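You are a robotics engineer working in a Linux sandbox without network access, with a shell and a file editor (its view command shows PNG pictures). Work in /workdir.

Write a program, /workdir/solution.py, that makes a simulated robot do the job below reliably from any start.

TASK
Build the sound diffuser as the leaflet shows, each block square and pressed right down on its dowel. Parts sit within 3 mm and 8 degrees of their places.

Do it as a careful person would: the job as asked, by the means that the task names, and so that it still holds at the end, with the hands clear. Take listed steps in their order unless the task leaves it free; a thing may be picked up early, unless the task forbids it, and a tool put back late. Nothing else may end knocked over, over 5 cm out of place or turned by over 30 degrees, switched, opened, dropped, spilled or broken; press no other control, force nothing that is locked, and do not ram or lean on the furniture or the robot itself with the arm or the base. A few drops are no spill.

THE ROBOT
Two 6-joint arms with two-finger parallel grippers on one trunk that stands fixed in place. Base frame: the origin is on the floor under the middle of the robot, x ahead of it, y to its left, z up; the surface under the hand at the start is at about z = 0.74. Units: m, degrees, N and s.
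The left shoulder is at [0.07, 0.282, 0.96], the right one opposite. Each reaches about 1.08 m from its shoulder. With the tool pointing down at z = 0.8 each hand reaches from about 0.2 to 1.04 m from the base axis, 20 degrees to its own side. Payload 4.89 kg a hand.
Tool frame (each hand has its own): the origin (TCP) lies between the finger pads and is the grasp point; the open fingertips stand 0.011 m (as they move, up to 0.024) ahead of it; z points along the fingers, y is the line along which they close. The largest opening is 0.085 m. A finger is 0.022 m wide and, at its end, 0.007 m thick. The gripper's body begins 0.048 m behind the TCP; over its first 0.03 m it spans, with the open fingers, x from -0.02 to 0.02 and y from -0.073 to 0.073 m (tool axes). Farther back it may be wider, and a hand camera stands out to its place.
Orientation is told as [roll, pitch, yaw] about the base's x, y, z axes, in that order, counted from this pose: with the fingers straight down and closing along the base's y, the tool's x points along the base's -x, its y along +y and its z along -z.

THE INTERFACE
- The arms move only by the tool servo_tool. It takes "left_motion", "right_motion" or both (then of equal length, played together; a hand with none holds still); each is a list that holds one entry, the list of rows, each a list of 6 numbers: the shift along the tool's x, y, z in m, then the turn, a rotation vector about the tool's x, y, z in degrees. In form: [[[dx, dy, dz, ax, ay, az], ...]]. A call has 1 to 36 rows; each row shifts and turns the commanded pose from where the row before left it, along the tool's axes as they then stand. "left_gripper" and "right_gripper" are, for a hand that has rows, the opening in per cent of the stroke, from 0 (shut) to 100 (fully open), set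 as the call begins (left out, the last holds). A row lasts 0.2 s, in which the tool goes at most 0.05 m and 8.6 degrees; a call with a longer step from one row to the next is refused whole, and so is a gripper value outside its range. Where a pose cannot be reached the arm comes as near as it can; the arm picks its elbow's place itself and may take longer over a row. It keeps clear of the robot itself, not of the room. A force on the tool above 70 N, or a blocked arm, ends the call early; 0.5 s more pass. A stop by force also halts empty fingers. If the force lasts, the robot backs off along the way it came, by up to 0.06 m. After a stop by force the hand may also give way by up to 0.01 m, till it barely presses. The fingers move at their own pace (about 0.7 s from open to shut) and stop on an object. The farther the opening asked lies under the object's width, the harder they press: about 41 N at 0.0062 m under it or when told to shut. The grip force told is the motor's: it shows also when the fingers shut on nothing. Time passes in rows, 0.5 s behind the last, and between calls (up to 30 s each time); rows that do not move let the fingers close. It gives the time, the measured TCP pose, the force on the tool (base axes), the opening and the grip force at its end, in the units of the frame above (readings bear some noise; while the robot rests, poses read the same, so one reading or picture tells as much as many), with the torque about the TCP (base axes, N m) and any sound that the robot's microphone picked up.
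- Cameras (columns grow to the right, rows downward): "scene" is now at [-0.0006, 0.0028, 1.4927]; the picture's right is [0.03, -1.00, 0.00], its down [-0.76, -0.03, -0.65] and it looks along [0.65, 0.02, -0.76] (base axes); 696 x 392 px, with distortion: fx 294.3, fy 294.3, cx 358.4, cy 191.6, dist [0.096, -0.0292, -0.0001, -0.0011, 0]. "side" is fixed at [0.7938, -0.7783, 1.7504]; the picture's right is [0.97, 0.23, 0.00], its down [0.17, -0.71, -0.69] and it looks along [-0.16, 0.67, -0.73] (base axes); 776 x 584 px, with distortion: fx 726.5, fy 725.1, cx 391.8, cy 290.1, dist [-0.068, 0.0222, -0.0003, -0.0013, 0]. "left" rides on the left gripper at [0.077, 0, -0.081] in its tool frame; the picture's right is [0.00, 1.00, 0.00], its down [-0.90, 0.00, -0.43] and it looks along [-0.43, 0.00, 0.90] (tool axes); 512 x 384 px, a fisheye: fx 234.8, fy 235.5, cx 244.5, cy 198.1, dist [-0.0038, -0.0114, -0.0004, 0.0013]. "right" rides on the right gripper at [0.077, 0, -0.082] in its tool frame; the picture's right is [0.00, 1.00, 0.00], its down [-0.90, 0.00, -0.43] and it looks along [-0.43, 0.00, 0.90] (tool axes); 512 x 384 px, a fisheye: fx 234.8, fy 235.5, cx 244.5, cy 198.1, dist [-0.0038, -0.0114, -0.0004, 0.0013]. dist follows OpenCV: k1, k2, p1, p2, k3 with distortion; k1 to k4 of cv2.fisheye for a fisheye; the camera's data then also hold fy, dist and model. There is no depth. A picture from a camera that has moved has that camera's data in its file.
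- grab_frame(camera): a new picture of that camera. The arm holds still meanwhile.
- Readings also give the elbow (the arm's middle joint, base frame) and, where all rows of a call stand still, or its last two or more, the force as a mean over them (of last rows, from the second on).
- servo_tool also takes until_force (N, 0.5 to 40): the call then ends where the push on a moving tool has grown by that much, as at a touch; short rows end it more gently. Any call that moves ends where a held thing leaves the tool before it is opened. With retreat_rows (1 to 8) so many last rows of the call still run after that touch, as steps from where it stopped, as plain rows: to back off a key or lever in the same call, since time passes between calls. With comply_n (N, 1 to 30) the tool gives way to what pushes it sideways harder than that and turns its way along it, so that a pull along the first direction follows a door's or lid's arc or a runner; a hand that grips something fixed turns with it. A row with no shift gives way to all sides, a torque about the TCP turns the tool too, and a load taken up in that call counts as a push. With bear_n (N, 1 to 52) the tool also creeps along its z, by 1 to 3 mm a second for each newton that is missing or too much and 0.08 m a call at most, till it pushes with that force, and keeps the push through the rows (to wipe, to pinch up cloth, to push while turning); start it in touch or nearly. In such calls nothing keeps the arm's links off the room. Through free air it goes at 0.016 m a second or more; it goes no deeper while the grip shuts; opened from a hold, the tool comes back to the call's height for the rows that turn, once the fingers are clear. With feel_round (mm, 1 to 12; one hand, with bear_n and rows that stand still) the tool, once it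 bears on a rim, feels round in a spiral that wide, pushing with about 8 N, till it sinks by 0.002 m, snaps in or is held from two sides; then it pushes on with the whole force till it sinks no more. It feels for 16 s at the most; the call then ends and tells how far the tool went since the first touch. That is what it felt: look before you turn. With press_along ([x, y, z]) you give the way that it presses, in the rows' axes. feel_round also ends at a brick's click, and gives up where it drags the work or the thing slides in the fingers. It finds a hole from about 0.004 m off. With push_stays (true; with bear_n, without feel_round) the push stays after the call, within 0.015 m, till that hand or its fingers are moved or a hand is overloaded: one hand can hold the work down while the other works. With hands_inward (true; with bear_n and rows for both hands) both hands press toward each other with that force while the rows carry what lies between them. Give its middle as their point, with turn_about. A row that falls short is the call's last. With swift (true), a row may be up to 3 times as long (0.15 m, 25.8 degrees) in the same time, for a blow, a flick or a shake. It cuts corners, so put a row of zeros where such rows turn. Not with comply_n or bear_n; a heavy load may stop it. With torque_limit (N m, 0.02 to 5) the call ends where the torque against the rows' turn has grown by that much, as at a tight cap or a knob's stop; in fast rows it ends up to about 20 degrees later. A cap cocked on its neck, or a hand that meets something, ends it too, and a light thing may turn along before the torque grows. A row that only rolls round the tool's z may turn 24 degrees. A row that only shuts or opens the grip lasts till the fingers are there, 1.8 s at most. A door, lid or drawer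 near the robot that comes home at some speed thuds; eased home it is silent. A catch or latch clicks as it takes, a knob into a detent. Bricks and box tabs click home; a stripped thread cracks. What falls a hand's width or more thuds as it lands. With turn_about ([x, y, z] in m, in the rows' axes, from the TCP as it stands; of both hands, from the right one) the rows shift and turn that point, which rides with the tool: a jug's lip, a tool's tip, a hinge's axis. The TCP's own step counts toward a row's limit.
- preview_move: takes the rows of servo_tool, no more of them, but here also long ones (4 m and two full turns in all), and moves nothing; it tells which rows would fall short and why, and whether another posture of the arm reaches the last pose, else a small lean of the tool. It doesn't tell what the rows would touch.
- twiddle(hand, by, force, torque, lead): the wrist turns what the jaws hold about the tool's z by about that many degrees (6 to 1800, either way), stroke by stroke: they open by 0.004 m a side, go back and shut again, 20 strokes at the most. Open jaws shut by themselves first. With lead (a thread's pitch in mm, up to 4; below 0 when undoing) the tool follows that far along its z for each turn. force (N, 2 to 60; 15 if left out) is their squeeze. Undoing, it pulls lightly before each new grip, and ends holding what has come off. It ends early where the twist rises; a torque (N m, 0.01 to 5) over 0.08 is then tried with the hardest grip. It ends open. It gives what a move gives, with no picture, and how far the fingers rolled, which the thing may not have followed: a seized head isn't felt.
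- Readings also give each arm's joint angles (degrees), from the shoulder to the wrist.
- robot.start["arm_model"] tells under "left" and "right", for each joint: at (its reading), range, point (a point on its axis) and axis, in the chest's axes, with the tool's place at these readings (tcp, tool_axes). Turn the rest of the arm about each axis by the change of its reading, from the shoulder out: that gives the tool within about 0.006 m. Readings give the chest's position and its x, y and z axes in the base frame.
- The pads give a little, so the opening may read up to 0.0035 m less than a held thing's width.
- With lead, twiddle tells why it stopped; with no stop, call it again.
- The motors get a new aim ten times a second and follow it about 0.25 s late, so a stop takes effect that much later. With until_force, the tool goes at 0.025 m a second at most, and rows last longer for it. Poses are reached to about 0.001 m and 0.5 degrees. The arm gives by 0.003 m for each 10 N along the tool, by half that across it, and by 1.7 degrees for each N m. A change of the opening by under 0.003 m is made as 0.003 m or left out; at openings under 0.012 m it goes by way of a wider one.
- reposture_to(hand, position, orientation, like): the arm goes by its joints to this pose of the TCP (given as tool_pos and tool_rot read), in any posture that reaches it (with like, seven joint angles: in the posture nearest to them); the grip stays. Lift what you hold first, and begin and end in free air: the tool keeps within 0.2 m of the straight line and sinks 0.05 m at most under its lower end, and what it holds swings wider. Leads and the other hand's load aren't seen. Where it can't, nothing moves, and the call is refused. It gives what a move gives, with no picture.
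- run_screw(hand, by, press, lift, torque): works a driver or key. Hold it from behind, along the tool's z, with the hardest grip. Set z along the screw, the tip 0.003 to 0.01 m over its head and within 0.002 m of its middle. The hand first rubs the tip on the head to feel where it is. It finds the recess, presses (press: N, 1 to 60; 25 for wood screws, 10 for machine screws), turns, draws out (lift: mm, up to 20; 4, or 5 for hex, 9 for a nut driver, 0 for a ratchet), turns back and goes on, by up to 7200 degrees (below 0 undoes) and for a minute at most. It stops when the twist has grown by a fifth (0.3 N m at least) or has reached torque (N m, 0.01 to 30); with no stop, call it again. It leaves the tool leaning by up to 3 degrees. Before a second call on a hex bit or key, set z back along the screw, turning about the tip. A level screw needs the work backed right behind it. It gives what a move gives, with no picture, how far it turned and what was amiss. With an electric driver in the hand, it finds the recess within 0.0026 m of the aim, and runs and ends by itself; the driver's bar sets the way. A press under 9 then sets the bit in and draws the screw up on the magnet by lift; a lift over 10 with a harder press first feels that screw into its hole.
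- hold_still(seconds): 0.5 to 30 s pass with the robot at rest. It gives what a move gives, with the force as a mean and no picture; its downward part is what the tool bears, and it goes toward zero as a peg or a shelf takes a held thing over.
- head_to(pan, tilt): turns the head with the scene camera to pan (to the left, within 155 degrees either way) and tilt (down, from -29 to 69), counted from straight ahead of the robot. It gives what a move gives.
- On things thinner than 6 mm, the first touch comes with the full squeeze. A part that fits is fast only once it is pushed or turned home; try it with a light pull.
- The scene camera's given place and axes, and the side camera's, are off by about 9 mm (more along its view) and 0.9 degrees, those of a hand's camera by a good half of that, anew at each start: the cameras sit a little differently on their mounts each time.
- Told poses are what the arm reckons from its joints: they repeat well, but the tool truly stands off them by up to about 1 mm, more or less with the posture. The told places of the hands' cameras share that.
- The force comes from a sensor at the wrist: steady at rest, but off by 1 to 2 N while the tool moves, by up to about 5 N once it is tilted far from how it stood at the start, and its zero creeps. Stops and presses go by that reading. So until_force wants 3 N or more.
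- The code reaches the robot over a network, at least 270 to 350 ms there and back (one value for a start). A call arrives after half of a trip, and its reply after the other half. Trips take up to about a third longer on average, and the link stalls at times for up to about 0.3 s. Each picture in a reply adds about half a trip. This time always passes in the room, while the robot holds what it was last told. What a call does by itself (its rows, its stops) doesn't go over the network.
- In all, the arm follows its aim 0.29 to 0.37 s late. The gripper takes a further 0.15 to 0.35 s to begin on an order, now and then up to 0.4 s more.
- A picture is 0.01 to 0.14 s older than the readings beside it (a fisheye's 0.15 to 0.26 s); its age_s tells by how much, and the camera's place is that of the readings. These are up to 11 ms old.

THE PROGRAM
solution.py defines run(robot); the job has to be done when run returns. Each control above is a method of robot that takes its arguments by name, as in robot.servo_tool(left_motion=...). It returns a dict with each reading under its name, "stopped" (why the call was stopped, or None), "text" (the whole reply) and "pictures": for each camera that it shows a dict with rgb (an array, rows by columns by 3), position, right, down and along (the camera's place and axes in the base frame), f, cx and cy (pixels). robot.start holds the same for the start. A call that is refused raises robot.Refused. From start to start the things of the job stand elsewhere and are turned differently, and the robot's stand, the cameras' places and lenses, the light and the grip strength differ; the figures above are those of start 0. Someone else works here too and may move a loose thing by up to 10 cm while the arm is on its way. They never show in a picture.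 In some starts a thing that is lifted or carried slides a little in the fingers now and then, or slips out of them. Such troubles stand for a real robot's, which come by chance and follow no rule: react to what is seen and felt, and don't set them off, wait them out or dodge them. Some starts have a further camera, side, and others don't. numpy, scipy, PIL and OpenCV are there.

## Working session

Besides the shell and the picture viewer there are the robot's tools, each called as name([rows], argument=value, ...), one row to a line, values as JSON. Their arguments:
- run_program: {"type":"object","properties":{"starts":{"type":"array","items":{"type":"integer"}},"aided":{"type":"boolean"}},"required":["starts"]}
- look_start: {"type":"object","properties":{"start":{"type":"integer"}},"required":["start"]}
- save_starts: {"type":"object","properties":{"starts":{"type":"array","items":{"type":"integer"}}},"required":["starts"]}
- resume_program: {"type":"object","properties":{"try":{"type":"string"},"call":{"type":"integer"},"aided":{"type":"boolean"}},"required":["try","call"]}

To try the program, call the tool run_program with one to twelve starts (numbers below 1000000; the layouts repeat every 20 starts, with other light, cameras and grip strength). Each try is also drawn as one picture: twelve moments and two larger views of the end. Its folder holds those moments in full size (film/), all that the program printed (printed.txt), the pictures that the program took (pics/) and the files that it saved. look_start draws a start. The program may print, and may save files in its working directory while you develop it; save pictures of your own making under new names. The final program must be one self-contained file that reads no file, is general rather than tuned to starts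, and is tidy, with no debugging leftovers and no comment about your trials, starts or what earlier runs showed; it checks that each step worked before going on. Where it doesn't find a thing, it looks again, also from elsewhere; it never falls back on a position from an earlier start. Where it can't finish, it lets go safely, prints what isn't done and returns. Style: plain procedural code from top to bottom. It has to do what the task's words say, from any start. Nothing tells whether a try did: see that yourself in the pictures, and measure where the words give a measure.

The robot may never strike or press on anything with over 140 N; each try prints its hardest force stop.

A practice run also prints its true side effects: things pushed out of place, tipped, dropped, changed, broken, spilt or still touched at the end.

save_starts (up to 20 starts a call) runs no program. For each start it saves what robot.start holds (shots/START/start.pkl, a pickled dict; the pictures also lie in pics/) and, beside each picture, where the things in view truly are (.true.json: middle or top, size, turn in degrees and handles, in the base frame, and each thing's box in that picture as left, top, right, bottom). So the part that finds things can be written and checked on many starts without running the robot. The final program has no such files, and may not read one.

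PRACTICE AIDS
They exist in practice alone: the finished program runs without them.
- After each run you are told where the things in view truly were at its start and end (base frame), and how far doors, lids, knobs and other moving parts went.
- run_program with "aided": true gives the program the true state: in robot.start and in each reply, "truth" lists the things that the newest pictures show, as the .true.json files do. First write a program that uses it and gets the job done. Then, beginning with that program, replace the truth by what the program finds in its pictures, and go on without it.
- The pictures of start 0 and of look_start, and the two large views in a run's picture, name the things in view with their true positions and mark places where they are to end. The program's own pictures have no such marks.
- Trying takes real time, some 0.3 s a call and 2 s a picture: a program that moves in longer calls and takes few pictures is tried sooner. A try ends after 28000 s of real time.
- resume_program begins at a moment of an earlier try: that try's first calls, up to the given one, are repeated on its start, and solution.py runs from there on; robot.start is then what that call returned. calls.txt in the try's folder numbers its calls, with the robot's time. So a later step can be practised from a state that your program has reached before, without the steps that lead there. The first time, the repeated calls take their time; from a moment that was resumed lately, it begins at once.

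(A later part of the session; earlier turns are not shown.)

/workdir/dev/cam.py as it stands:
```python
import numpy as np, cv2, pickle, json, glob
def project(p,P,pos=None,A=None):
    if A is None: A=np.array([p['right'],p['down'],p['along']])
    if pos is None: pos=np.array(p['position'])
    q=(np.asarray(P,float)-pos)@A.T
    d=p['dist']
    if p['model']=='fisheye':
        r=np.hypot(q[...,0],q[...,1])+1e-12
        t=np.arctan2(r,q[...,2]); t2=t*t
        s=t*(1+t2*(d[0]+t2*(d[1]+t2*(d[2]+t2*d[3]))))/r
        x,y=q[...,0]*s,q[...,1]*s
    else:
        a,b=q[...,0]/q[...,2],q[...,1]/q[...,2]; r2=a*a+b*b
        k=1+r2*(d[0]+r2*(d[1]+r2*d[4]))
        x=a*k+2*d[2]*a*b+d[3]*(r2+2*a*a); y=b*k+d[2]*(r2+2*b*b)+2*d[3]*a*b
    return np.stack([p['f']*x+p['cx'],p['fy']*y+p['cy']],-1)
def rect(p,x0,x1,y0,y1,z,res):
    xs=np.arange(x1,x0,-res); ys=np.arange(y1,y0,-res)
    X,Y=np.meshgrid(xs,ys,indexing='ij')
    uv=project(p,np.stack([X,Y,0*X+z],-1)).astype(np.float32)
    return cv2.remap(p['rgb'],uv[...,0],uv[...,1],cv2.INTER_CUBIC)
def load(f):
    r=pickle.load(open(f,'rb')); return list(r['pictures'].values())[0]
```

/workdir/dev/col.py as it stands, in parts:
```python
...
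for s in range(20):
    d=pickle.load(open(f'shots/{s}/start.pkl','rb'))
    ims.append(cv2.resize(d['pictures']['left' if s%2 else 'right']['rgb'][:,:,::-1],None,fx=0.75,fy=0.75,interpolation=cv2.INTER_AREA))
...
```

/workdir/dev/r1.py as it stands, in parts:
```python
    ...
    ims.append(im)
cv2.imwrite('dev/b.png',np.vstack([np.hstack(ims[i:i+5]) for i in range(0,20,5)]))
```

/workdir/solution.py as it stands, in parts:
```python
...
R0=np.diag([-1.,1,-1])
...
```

View /workdir/dev/a.png

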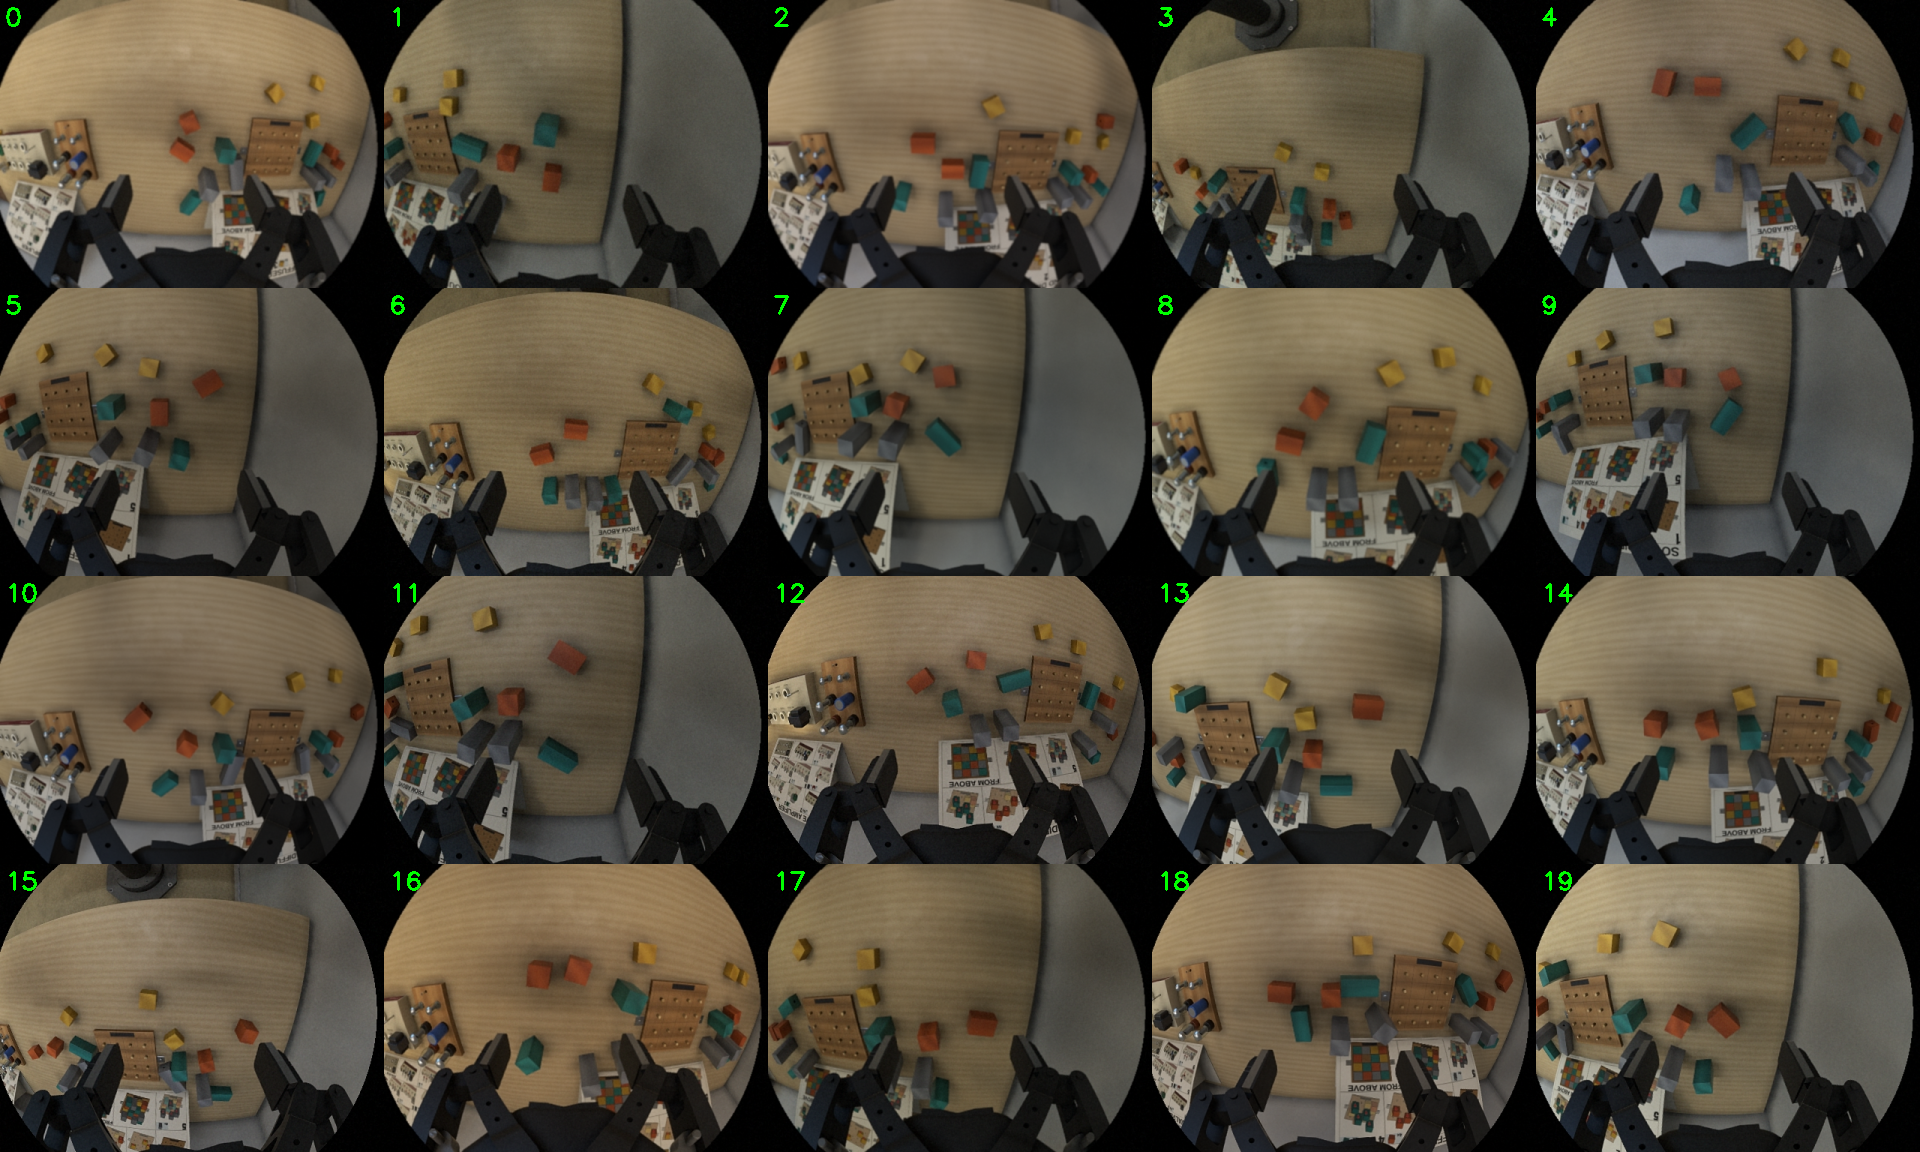

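```bash
cd /workdir; cat > dev/r2.py <<'E'
import sys; sys.path.insert(0,'dev')
from cam import *
ims=[]
for s,c in ((3,'left'),(15,'left'),(15,'scene'),(8,'side')):
  for z in (0.0,0.74):
    p=pickle.load(open(f'shots/{s}/start.pkl','rb'))['pictures'][c]
    im=rect(p,-0.3,1.3,-0.1,1.1,z,0.003)[:,:,::-1].copy()
    im=cv2.convertScaleAbs(im,alpha=1.7)
    for x in np.arange(-0.2,1.3,0.1): cv2.line(im,(0,int((1.3-x)/0.003)),(8,int((1.3-x)/0.003)),(0,255,0),1)
    for y in np.arange(0,1.1,0.1):
        cv2.line(im,(int((1.1-y)/0.003),0),(int((1.1-y)/0.003),600),(0,155,0),1); cv2.putText(im,'%.1f'%y,(int((1.1-y)/0.003)-10,50),0,.4,(0,255,255),1)
    cv2.putText(im,f'{s} {c} z={z}',(10,30),0,.7,(0,255,0),2)
    ims.append(im)
cv2.imwrite('dev/b.png',np.vstack([np.hstack(ims[i:i+4]) for i in range(0,8,4)]))
E
python3 dev/r2.py
```

```text
(no output)
```

View /workdir/dev/b.png

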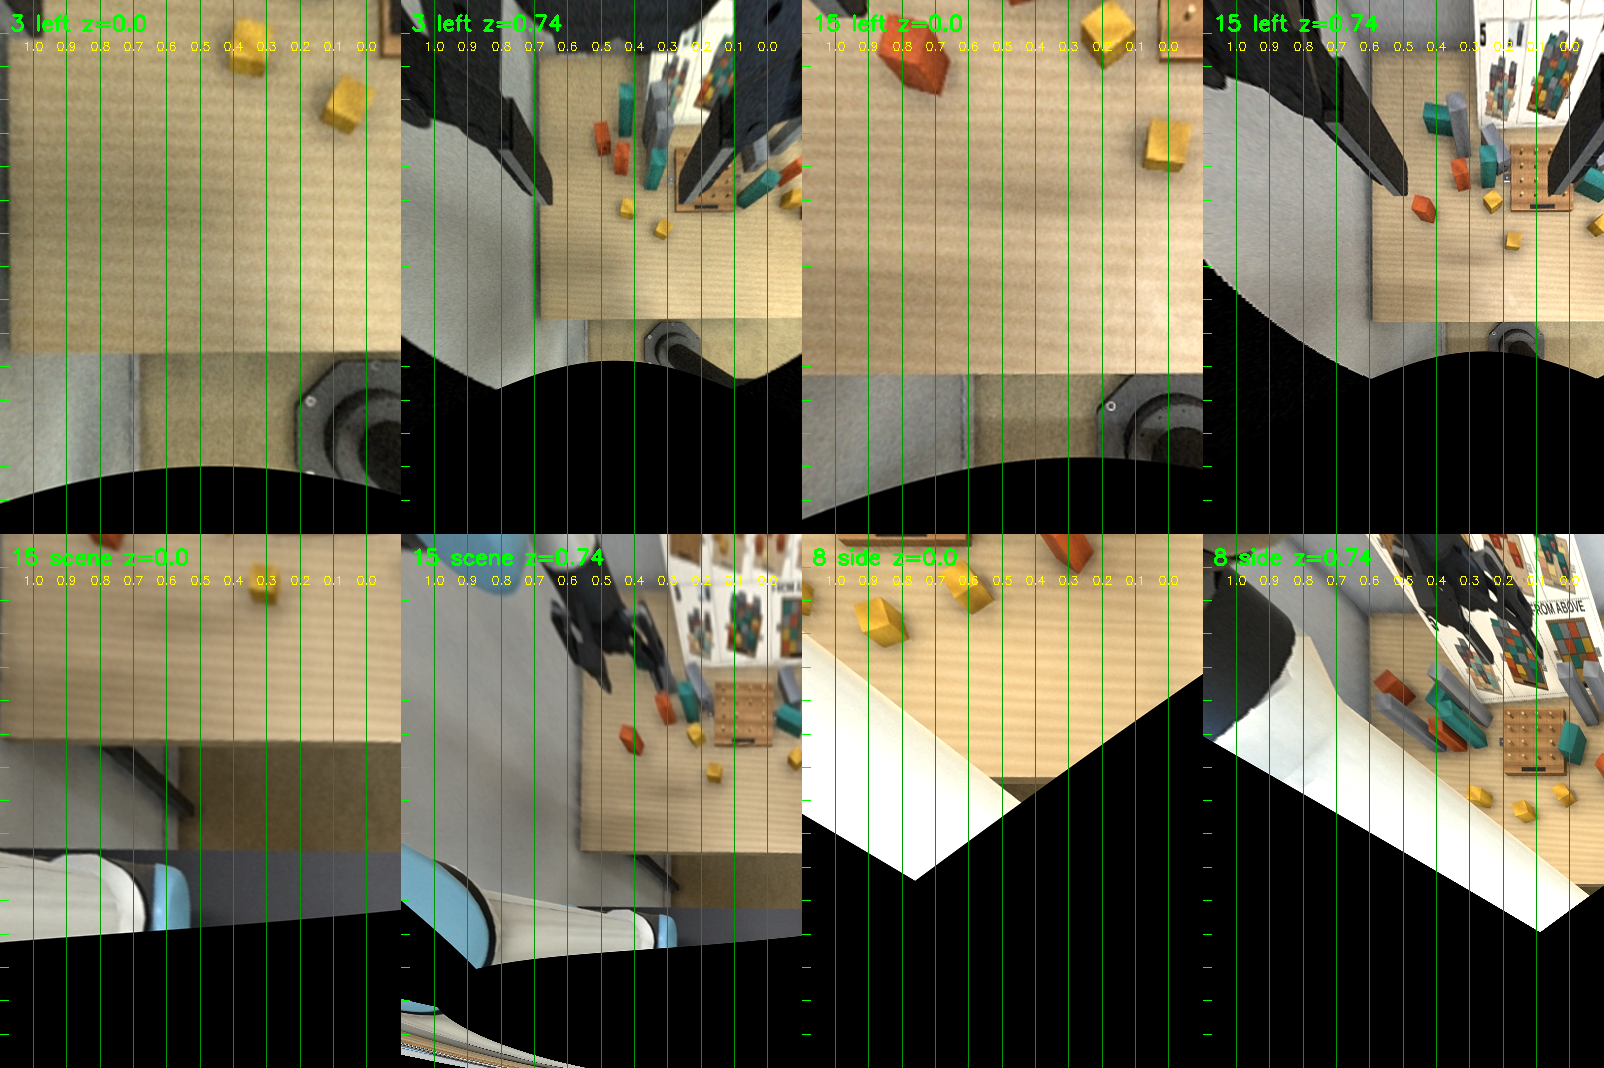

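View /workdir/runs/002_start0/film.png

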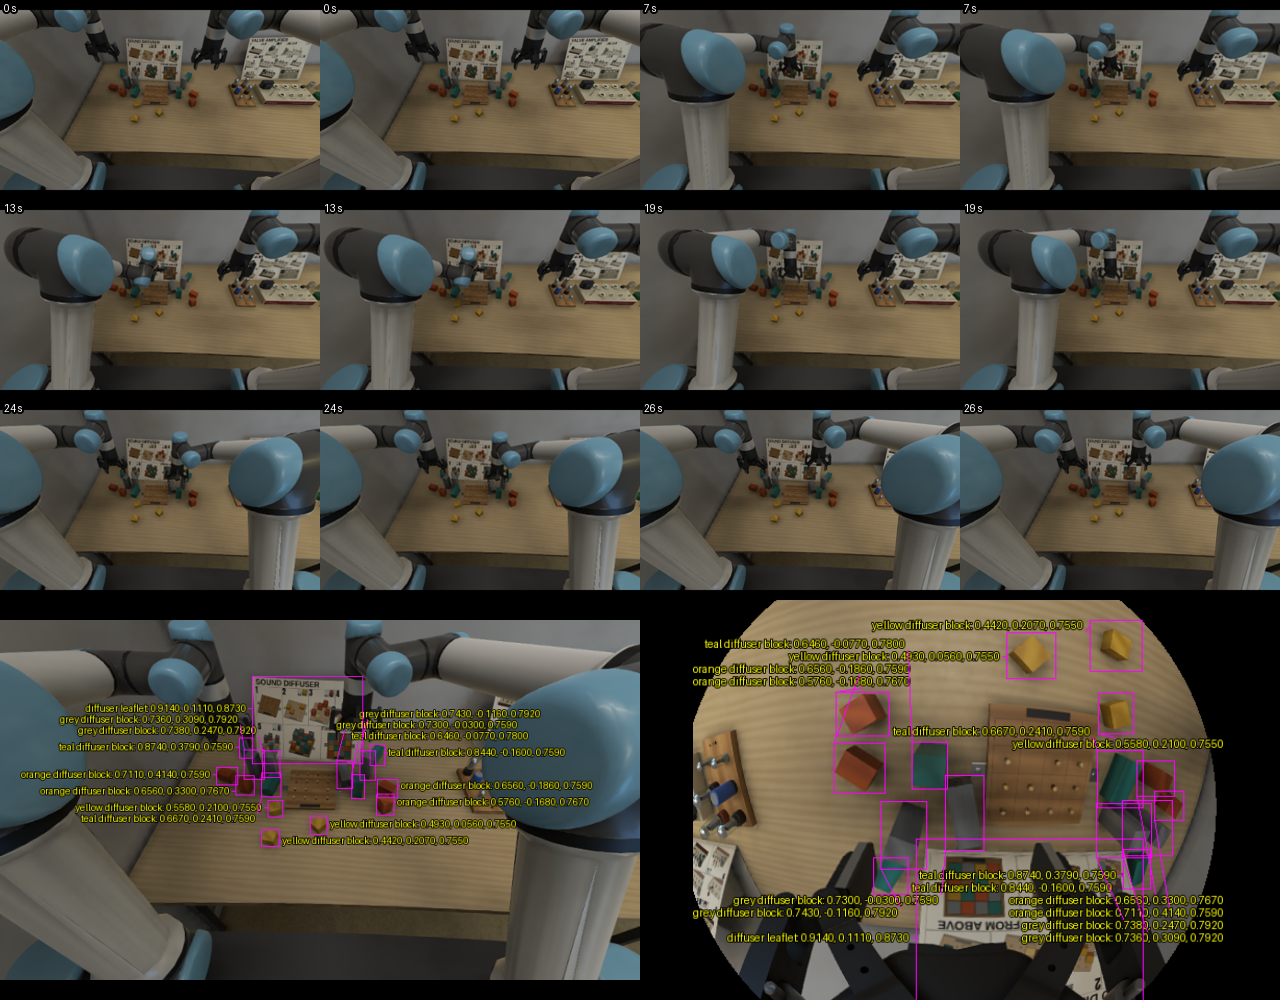

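```bash
cd /workdir; cat > dev/fb.py <<'E'
def find_board_coarse(p, res=0.003):
    x1,y1=1.15,0.75
    xs=x1-res*np.arange(300); ys=y1-res*np.arange(450)
    X,Y=np.meshgrid(xs,ys,indexing='ij')
    uv=project(p,np.stack([X,Y,0*X+0.752],-1)).astype(np.float32)
    im=cv2.remap(cv2.GaussianBlur(p['rgb'].astype(np.float32),(0,0),0.7),uv[...,0],uv[...,1],cv2.INTER_LINEAR)
    L=np.log(im+4)
    red=L[...,0]-L[...,1]
    red=red-np.median(red[im.sum(-1)>30])
    red=np.clip(red,-0.25,0.25)
    lum=L.mean(-1); lum=np.clip(lum-cv2.GaussianBlur(lum,(0,0),6),-0.6,0.3)
    best=(-1,)
    g=res*np.arange(38,-39,-1); A,B=np.meshgrid(g,g,indexing='ij')
    for yaw in np.radians(np.arange(-18,19,3)):
        a=A*np.cos(yaw)+B*np.sin(yaw); b=-A*np.sin(yaw)+B*np.cos(yaw)
        board=(a>-0.1)&(a<0.088)&(abs(b)<0.088); strip=(abs(a+0.091)<0.006)&(abs(b)<0.035)
        t1=(board&~strip).astype(np.float32)
        near=(abs(a+0.091)<0.02)&(abs(b)<0.06)
        t2=(near/near.sum()-strip/strip.sum()).astype(np.float32)
        s=cv2.matchTemplate(red,t1,cv2.TM_CCOEFF_NORMED)+cv2.matchTemplate(lum,t2,cv2.TM_CCORR)
        i,j=np.unravel_index(s.argmax(),s.shape)
        if s[i,j]>best[0]:
            s2=s.copy(); s2[max(0,i-20):i+20,max(0,j-20):j+20]=0
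            best=(float(s[i,j]),xs[i+38],ys[j+38],yaw,float(s2.max()))
    return best
E
cat dev/cam.py dev/fb.py > dev/x.py; cat >> dev/x.py <<'E'
for s in range(20):
    d=pickle.load(open(f'shots/{s}/start.pkl','rb'))
    print(s,np.round(find_board_coarse(d['pictures']['scene']),3),np.round(find_board_coarse(d['pictures']['left']),3),np.round(find_board_coarse(d['pictures']['right']),3))
E
python3 dev/x.py
```

```text
0 [1.165 0.673 0.09  0.    0.585] [1.299 0.667 0.081 0.    0.759] [1.18 0.67 0.09 0.   0.6 ]
1 [1.104 0.607 0.189 0.    0.621] [1.169 0.619 0.18  0.    0.909] [1.283 0.625 0.183 0.    0.595]
2 [1.101 0.724 0.216 0.    0.618] [1.001 0.718 0.189 0.    0.65 ] [1.073 0.718 0.177 0.    0.67 ]
3 [0.955 0.76  0.21  0.    0.595] [ 0.63   0.766 -0.108  0.105  0.564] [0.932 0.763 0.186 0.    0.623]
4 [1.127 0.727 0.078 0.    0.706] [1.178 0.715 0.075 0.    0.692] [1.304 0.706 0.093 0.    0.625]
5 [1.168 0.673 0.087 0.    0.554] [1.279 0.67  0.084 0.    0.819] [1.343 0.673 0.087 0.    0.766]
6 [0.857 0.721 0.087 0.    0.565] [1.123 0.724 0.099 0.    0.646] [1.14  0.718 0.093 0.    0.593]
7 [1.15  0.676 0.099 0.    0.598] [1.083 0.67  0.078 0.    0.689] [1.27  0.658 0.084 0.    0.661]
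8 [1.073 0.664 0.075 0.    0.587] [1.195 0.67  0.09  0.    0.804] [1.138 0.667 0.093 0.    0.68 ]
9 [1.148 0.631 0.099 0.    0.684] [1.277 0.625 0.096 0.    0.864] [1.345 0.616 0.084 0.    0.594]
10 [1.106 0.691 0.129 0.    0.645] [1.221 0.712 0.138 0.    0.764] [1.138 0.715 0.138 0.    0.624]
11 [1.128 0.643 0.096 0.    0.577] [1.161 0.664 0.072 0.    0.657] [1.194 0.673 0.087 0.    0.679]
12 [1.148 0.634 0.138 0.    0.54 ] [1.214 0.622 0.141 0.    0.745] [1.278 0.616 0.132 0.    0.626]
13 [0.854 0.67  0.09  0.    0.749] [1.143 0.658 0.096 0.    0.749] [1.253 0.664 0.099 0.    0.63 ]
14 [1.152 0.679 0.096 0.    0.585] [1.207 0.67  0.087 0.    0.556] [1.243 0.67  0.087 0.    0.734]
15 [0.995 0.763 0.072 0.    0.617] [0.909 0.766 0.093 0.052 0.528] [0.815 0.772 0.093 0.    0.541]
16 [1.189 0.739 0.09  0.    0.612] [1.163 0.715 0.093 0.    0.816] [1.208 0.712 0.072 0.    0.654]
17 [1.169 0.664 0.09  0.    0.635] [1.149 0.661 0.105 0.    0.794] [1.325 0.67  0.093 0.    0.724]
18 [1.127 0.691 0.12  0.    0.605] [1.223 0.661 0.093 0.    0.554] [1.312 0.673 0.093 0.    0.711]
19 [0.914 0.631 0.183 0.    0.588] [1.17  0.613 0.186 0.    0.861] [1.248 0.622 0.189 0.    0.662]
```

```bash
cd /workdir; cat > dev/lib1.py <<'E'
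import numpy as np, cv2, pickle, time
from scipy.spatial.transform import Rotation as Rot
DOWN=np.diag([-1.,1,-1])
class S: pass
st=S()
SIDE={'left':1,'right':-1}
def rz(a): return Rot.from_rotvec([0,0,a]).as_matrix()
def rpy2R(r): return Rot.from_euler('xyz',r,degrees=True).as_matrix()@DOWN
def R2rpy(R): return Rot.from_matrix(R@DOWN).as_euler('xyz',degrees=True)
def measured(h): return np.array(st.r[h+'_tool_pos']),rpy2R(st.r[h+'_tool_rot'])
def arm(h,p,R):
    s=SIDE[h]; base=np.array([0.06,0.42*s,0.96]); a=R[:,2]
    W=p-0.242*a; d=W-base; r=np.hypot(d[0],d[1])
    th=np.arctan2(d[1],d[0])+s*np.arcsin(min(1,0.134/r))
    et=np.array([-np.sin(th),np.cos(th),0]); n=np.cross(a,et); n/=np.linalg.norm(n)
    w2=W-0.1*n; w1=w2+s*0.127*et
    return np.linalg.norm(w1-base),np.arctan2(np.cross(n,-R[:,0])@-a,n@-R[:,0]),th,w1
def split(h,p,R):
    a=R[:,2]; ax=np.cross([0,0,-1.],a); s=np.linalg.norm(ax)
    tilt=ax/(s+1e-12)*np.arctan2(s,-a[2])
    M=Rot.from_rotvec(tilt).as_matrix().T@R@DOWN
    yaw=np.arctan2(M[1,0],M[0,0]); _,tw,th,_=arm(h,p,R)
    yaw+=2*np.pi*np.round((tw+th-yaw)/(2*np.pi))
    return np.r_[p,tilt,yaw]
def join(v): return v[:3],Rot.from_rotvec(v[3:6]).as_matrix()@rz(v[6])@DOWN
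def rows(h,way,step=0.045,ang=8):
    out=[]; p0,R0=st.aim[h]
    for p1,R1 in way:
        a,b=split(h,p0,R0),split(h,np.array(p1,float),R1)
        n=max(1,int(np.ceil(max(np.linalg.norm(b[:3]-a[:3])/step,np.degrees(np.linalg.norm(b[3:6]-a[3:6])+abs(b[6]-a[6]))/ang))))
        for i in range(1,n+1):
            p,R=join(a+(b-a)*i/n)
            out.append([*map(float,R0.T@(p-p0)),*map(float,Rot.from_matrix(R0.T@R).as_rotvec(degrees=True))]); p0,R0=p,R
    return out,(p0,R0)
def go(h,p,R,grip=None,step=0.045,rest=1,say=True,**kw):
    rs,end=rows(h,[(p,R)],step); rs+=[[0.]*6]*rest
    for i in range(0,len(rs),36):
        a={h+'_motion':[rs[i:i+36]]}
        if grip is not None: a[h+'_gripper']=grip
        t=time.time()
        st.r=st.robot.servo_tool(**a,**kw)
        if st.r['stopped']: break
    st.aim[h]=measured(h) if st.r['stopped'] or 'bear_n' in kw else end
    if say: print('go',h,np.round(p,4),np.round(R2rpy(R),1),kw,'->',st.r[h+'_tool_pos'],st.r[h+'_tool_rot'],'F',st.r[h+'_force'],st.r[h+'_moment'],'gap',st.r[h+'_finger_gap'],st.r[h+'_grasp_force'],st.r['stopped'],'t',st.r['time'],round(time.time()-t,1))
    return st.r
def begin(robot):
    st.robot=robot; st.r=robot.start; st.aim={h:measured(h) for h in SIDE}; st.shots=[]
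def snap(cam,name):
    r=st.robot.grab_frame(camera=cam)
    d=dict(r['pictures'][cam]); d['name']=name; d['cam']=cam; d['truth']=r.get('truth')
    if cam in SIDE: d['tool']=measured(cam); d['aim']=st.aim[cam]; d['gap']=st.r[cam+'_finger_gap']
    st.shots.append(d); return d
def dump(): pickle.dump(st.shots,open('shots.pkl','wb'))
E
cat dev/lib1.py dev/cam.py dev/fb.py > solution.py; cat >> solution.py <<'E'
def fit(h,p,R):
    p=np.array(p,float); base=np.array([0.06,0.42*SIDE[h]])
    while arm(h,p,R)[0]>0.79:
        d=base-p[:2]; p[:2]+=0.01*d/np.linalg.norm(d)
    return p
def run(robot):
    begin(robot)
    c=[find_board_coarse(robot.start['pictures'][k]) for k in ('scene','left','right')]
    B=np.r_[np.median(np.array(c)[:,1:3],0),0.74]
    print(B)
    def look(h,name,d,rpy):
        R=rpy2R(rpy); go(h,fit(h,B+d,R),R); snap(h,name)['B']=B
    go('right',[0.45,-0.35,1.05],DOWN)
    look('left','s0',[-0.16,0.22,0.27],[0,10,0])
    look('left','s1',[0.08,0.26,0.27],[-8,10,0])
    look('left','s2',[-0.12,0.0,0.27],[0,10,0])
    look('left','c0',[0.03,0,0.24],[0,0,0])
    look('left','c1',[0.03,0,0.14],[0,0,0])
    look('left','c2',[0,0.03,0.14],[0,0,90])
    look('left','c3',[0,-0.03,0.14],[0,0,-90])
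    look('left','c4',[0.0,0,0.14],[0,25,0])
    look('left','c5',[-0.03,0.06,0.15],[-20,0,0])
    look('left','s3',[-0.1,-0.18,0.24],[-10,0,0])
    go('left',B+[-0.2,0.22,0.3],DOWN)
    look('right','s4',[-0.16,-0.26,0.27],[0,10,0])
    look('right','s5',[0.1,-0.28,0.27],[0,5,0])
    look('right','c0',[-0.02,-0.05,0.2],[0,0,0])
    look('right','c1',[0,0.0,0.15],[15,0,90])
    look('right','c2',[0,-0.05,0.15],[0,0,-45])
    go('right',[0.45,-0.35,1.05],DOWN)
    snap('scene','scene')['B']=B
    dump()
E
```

```text
(no output)
```

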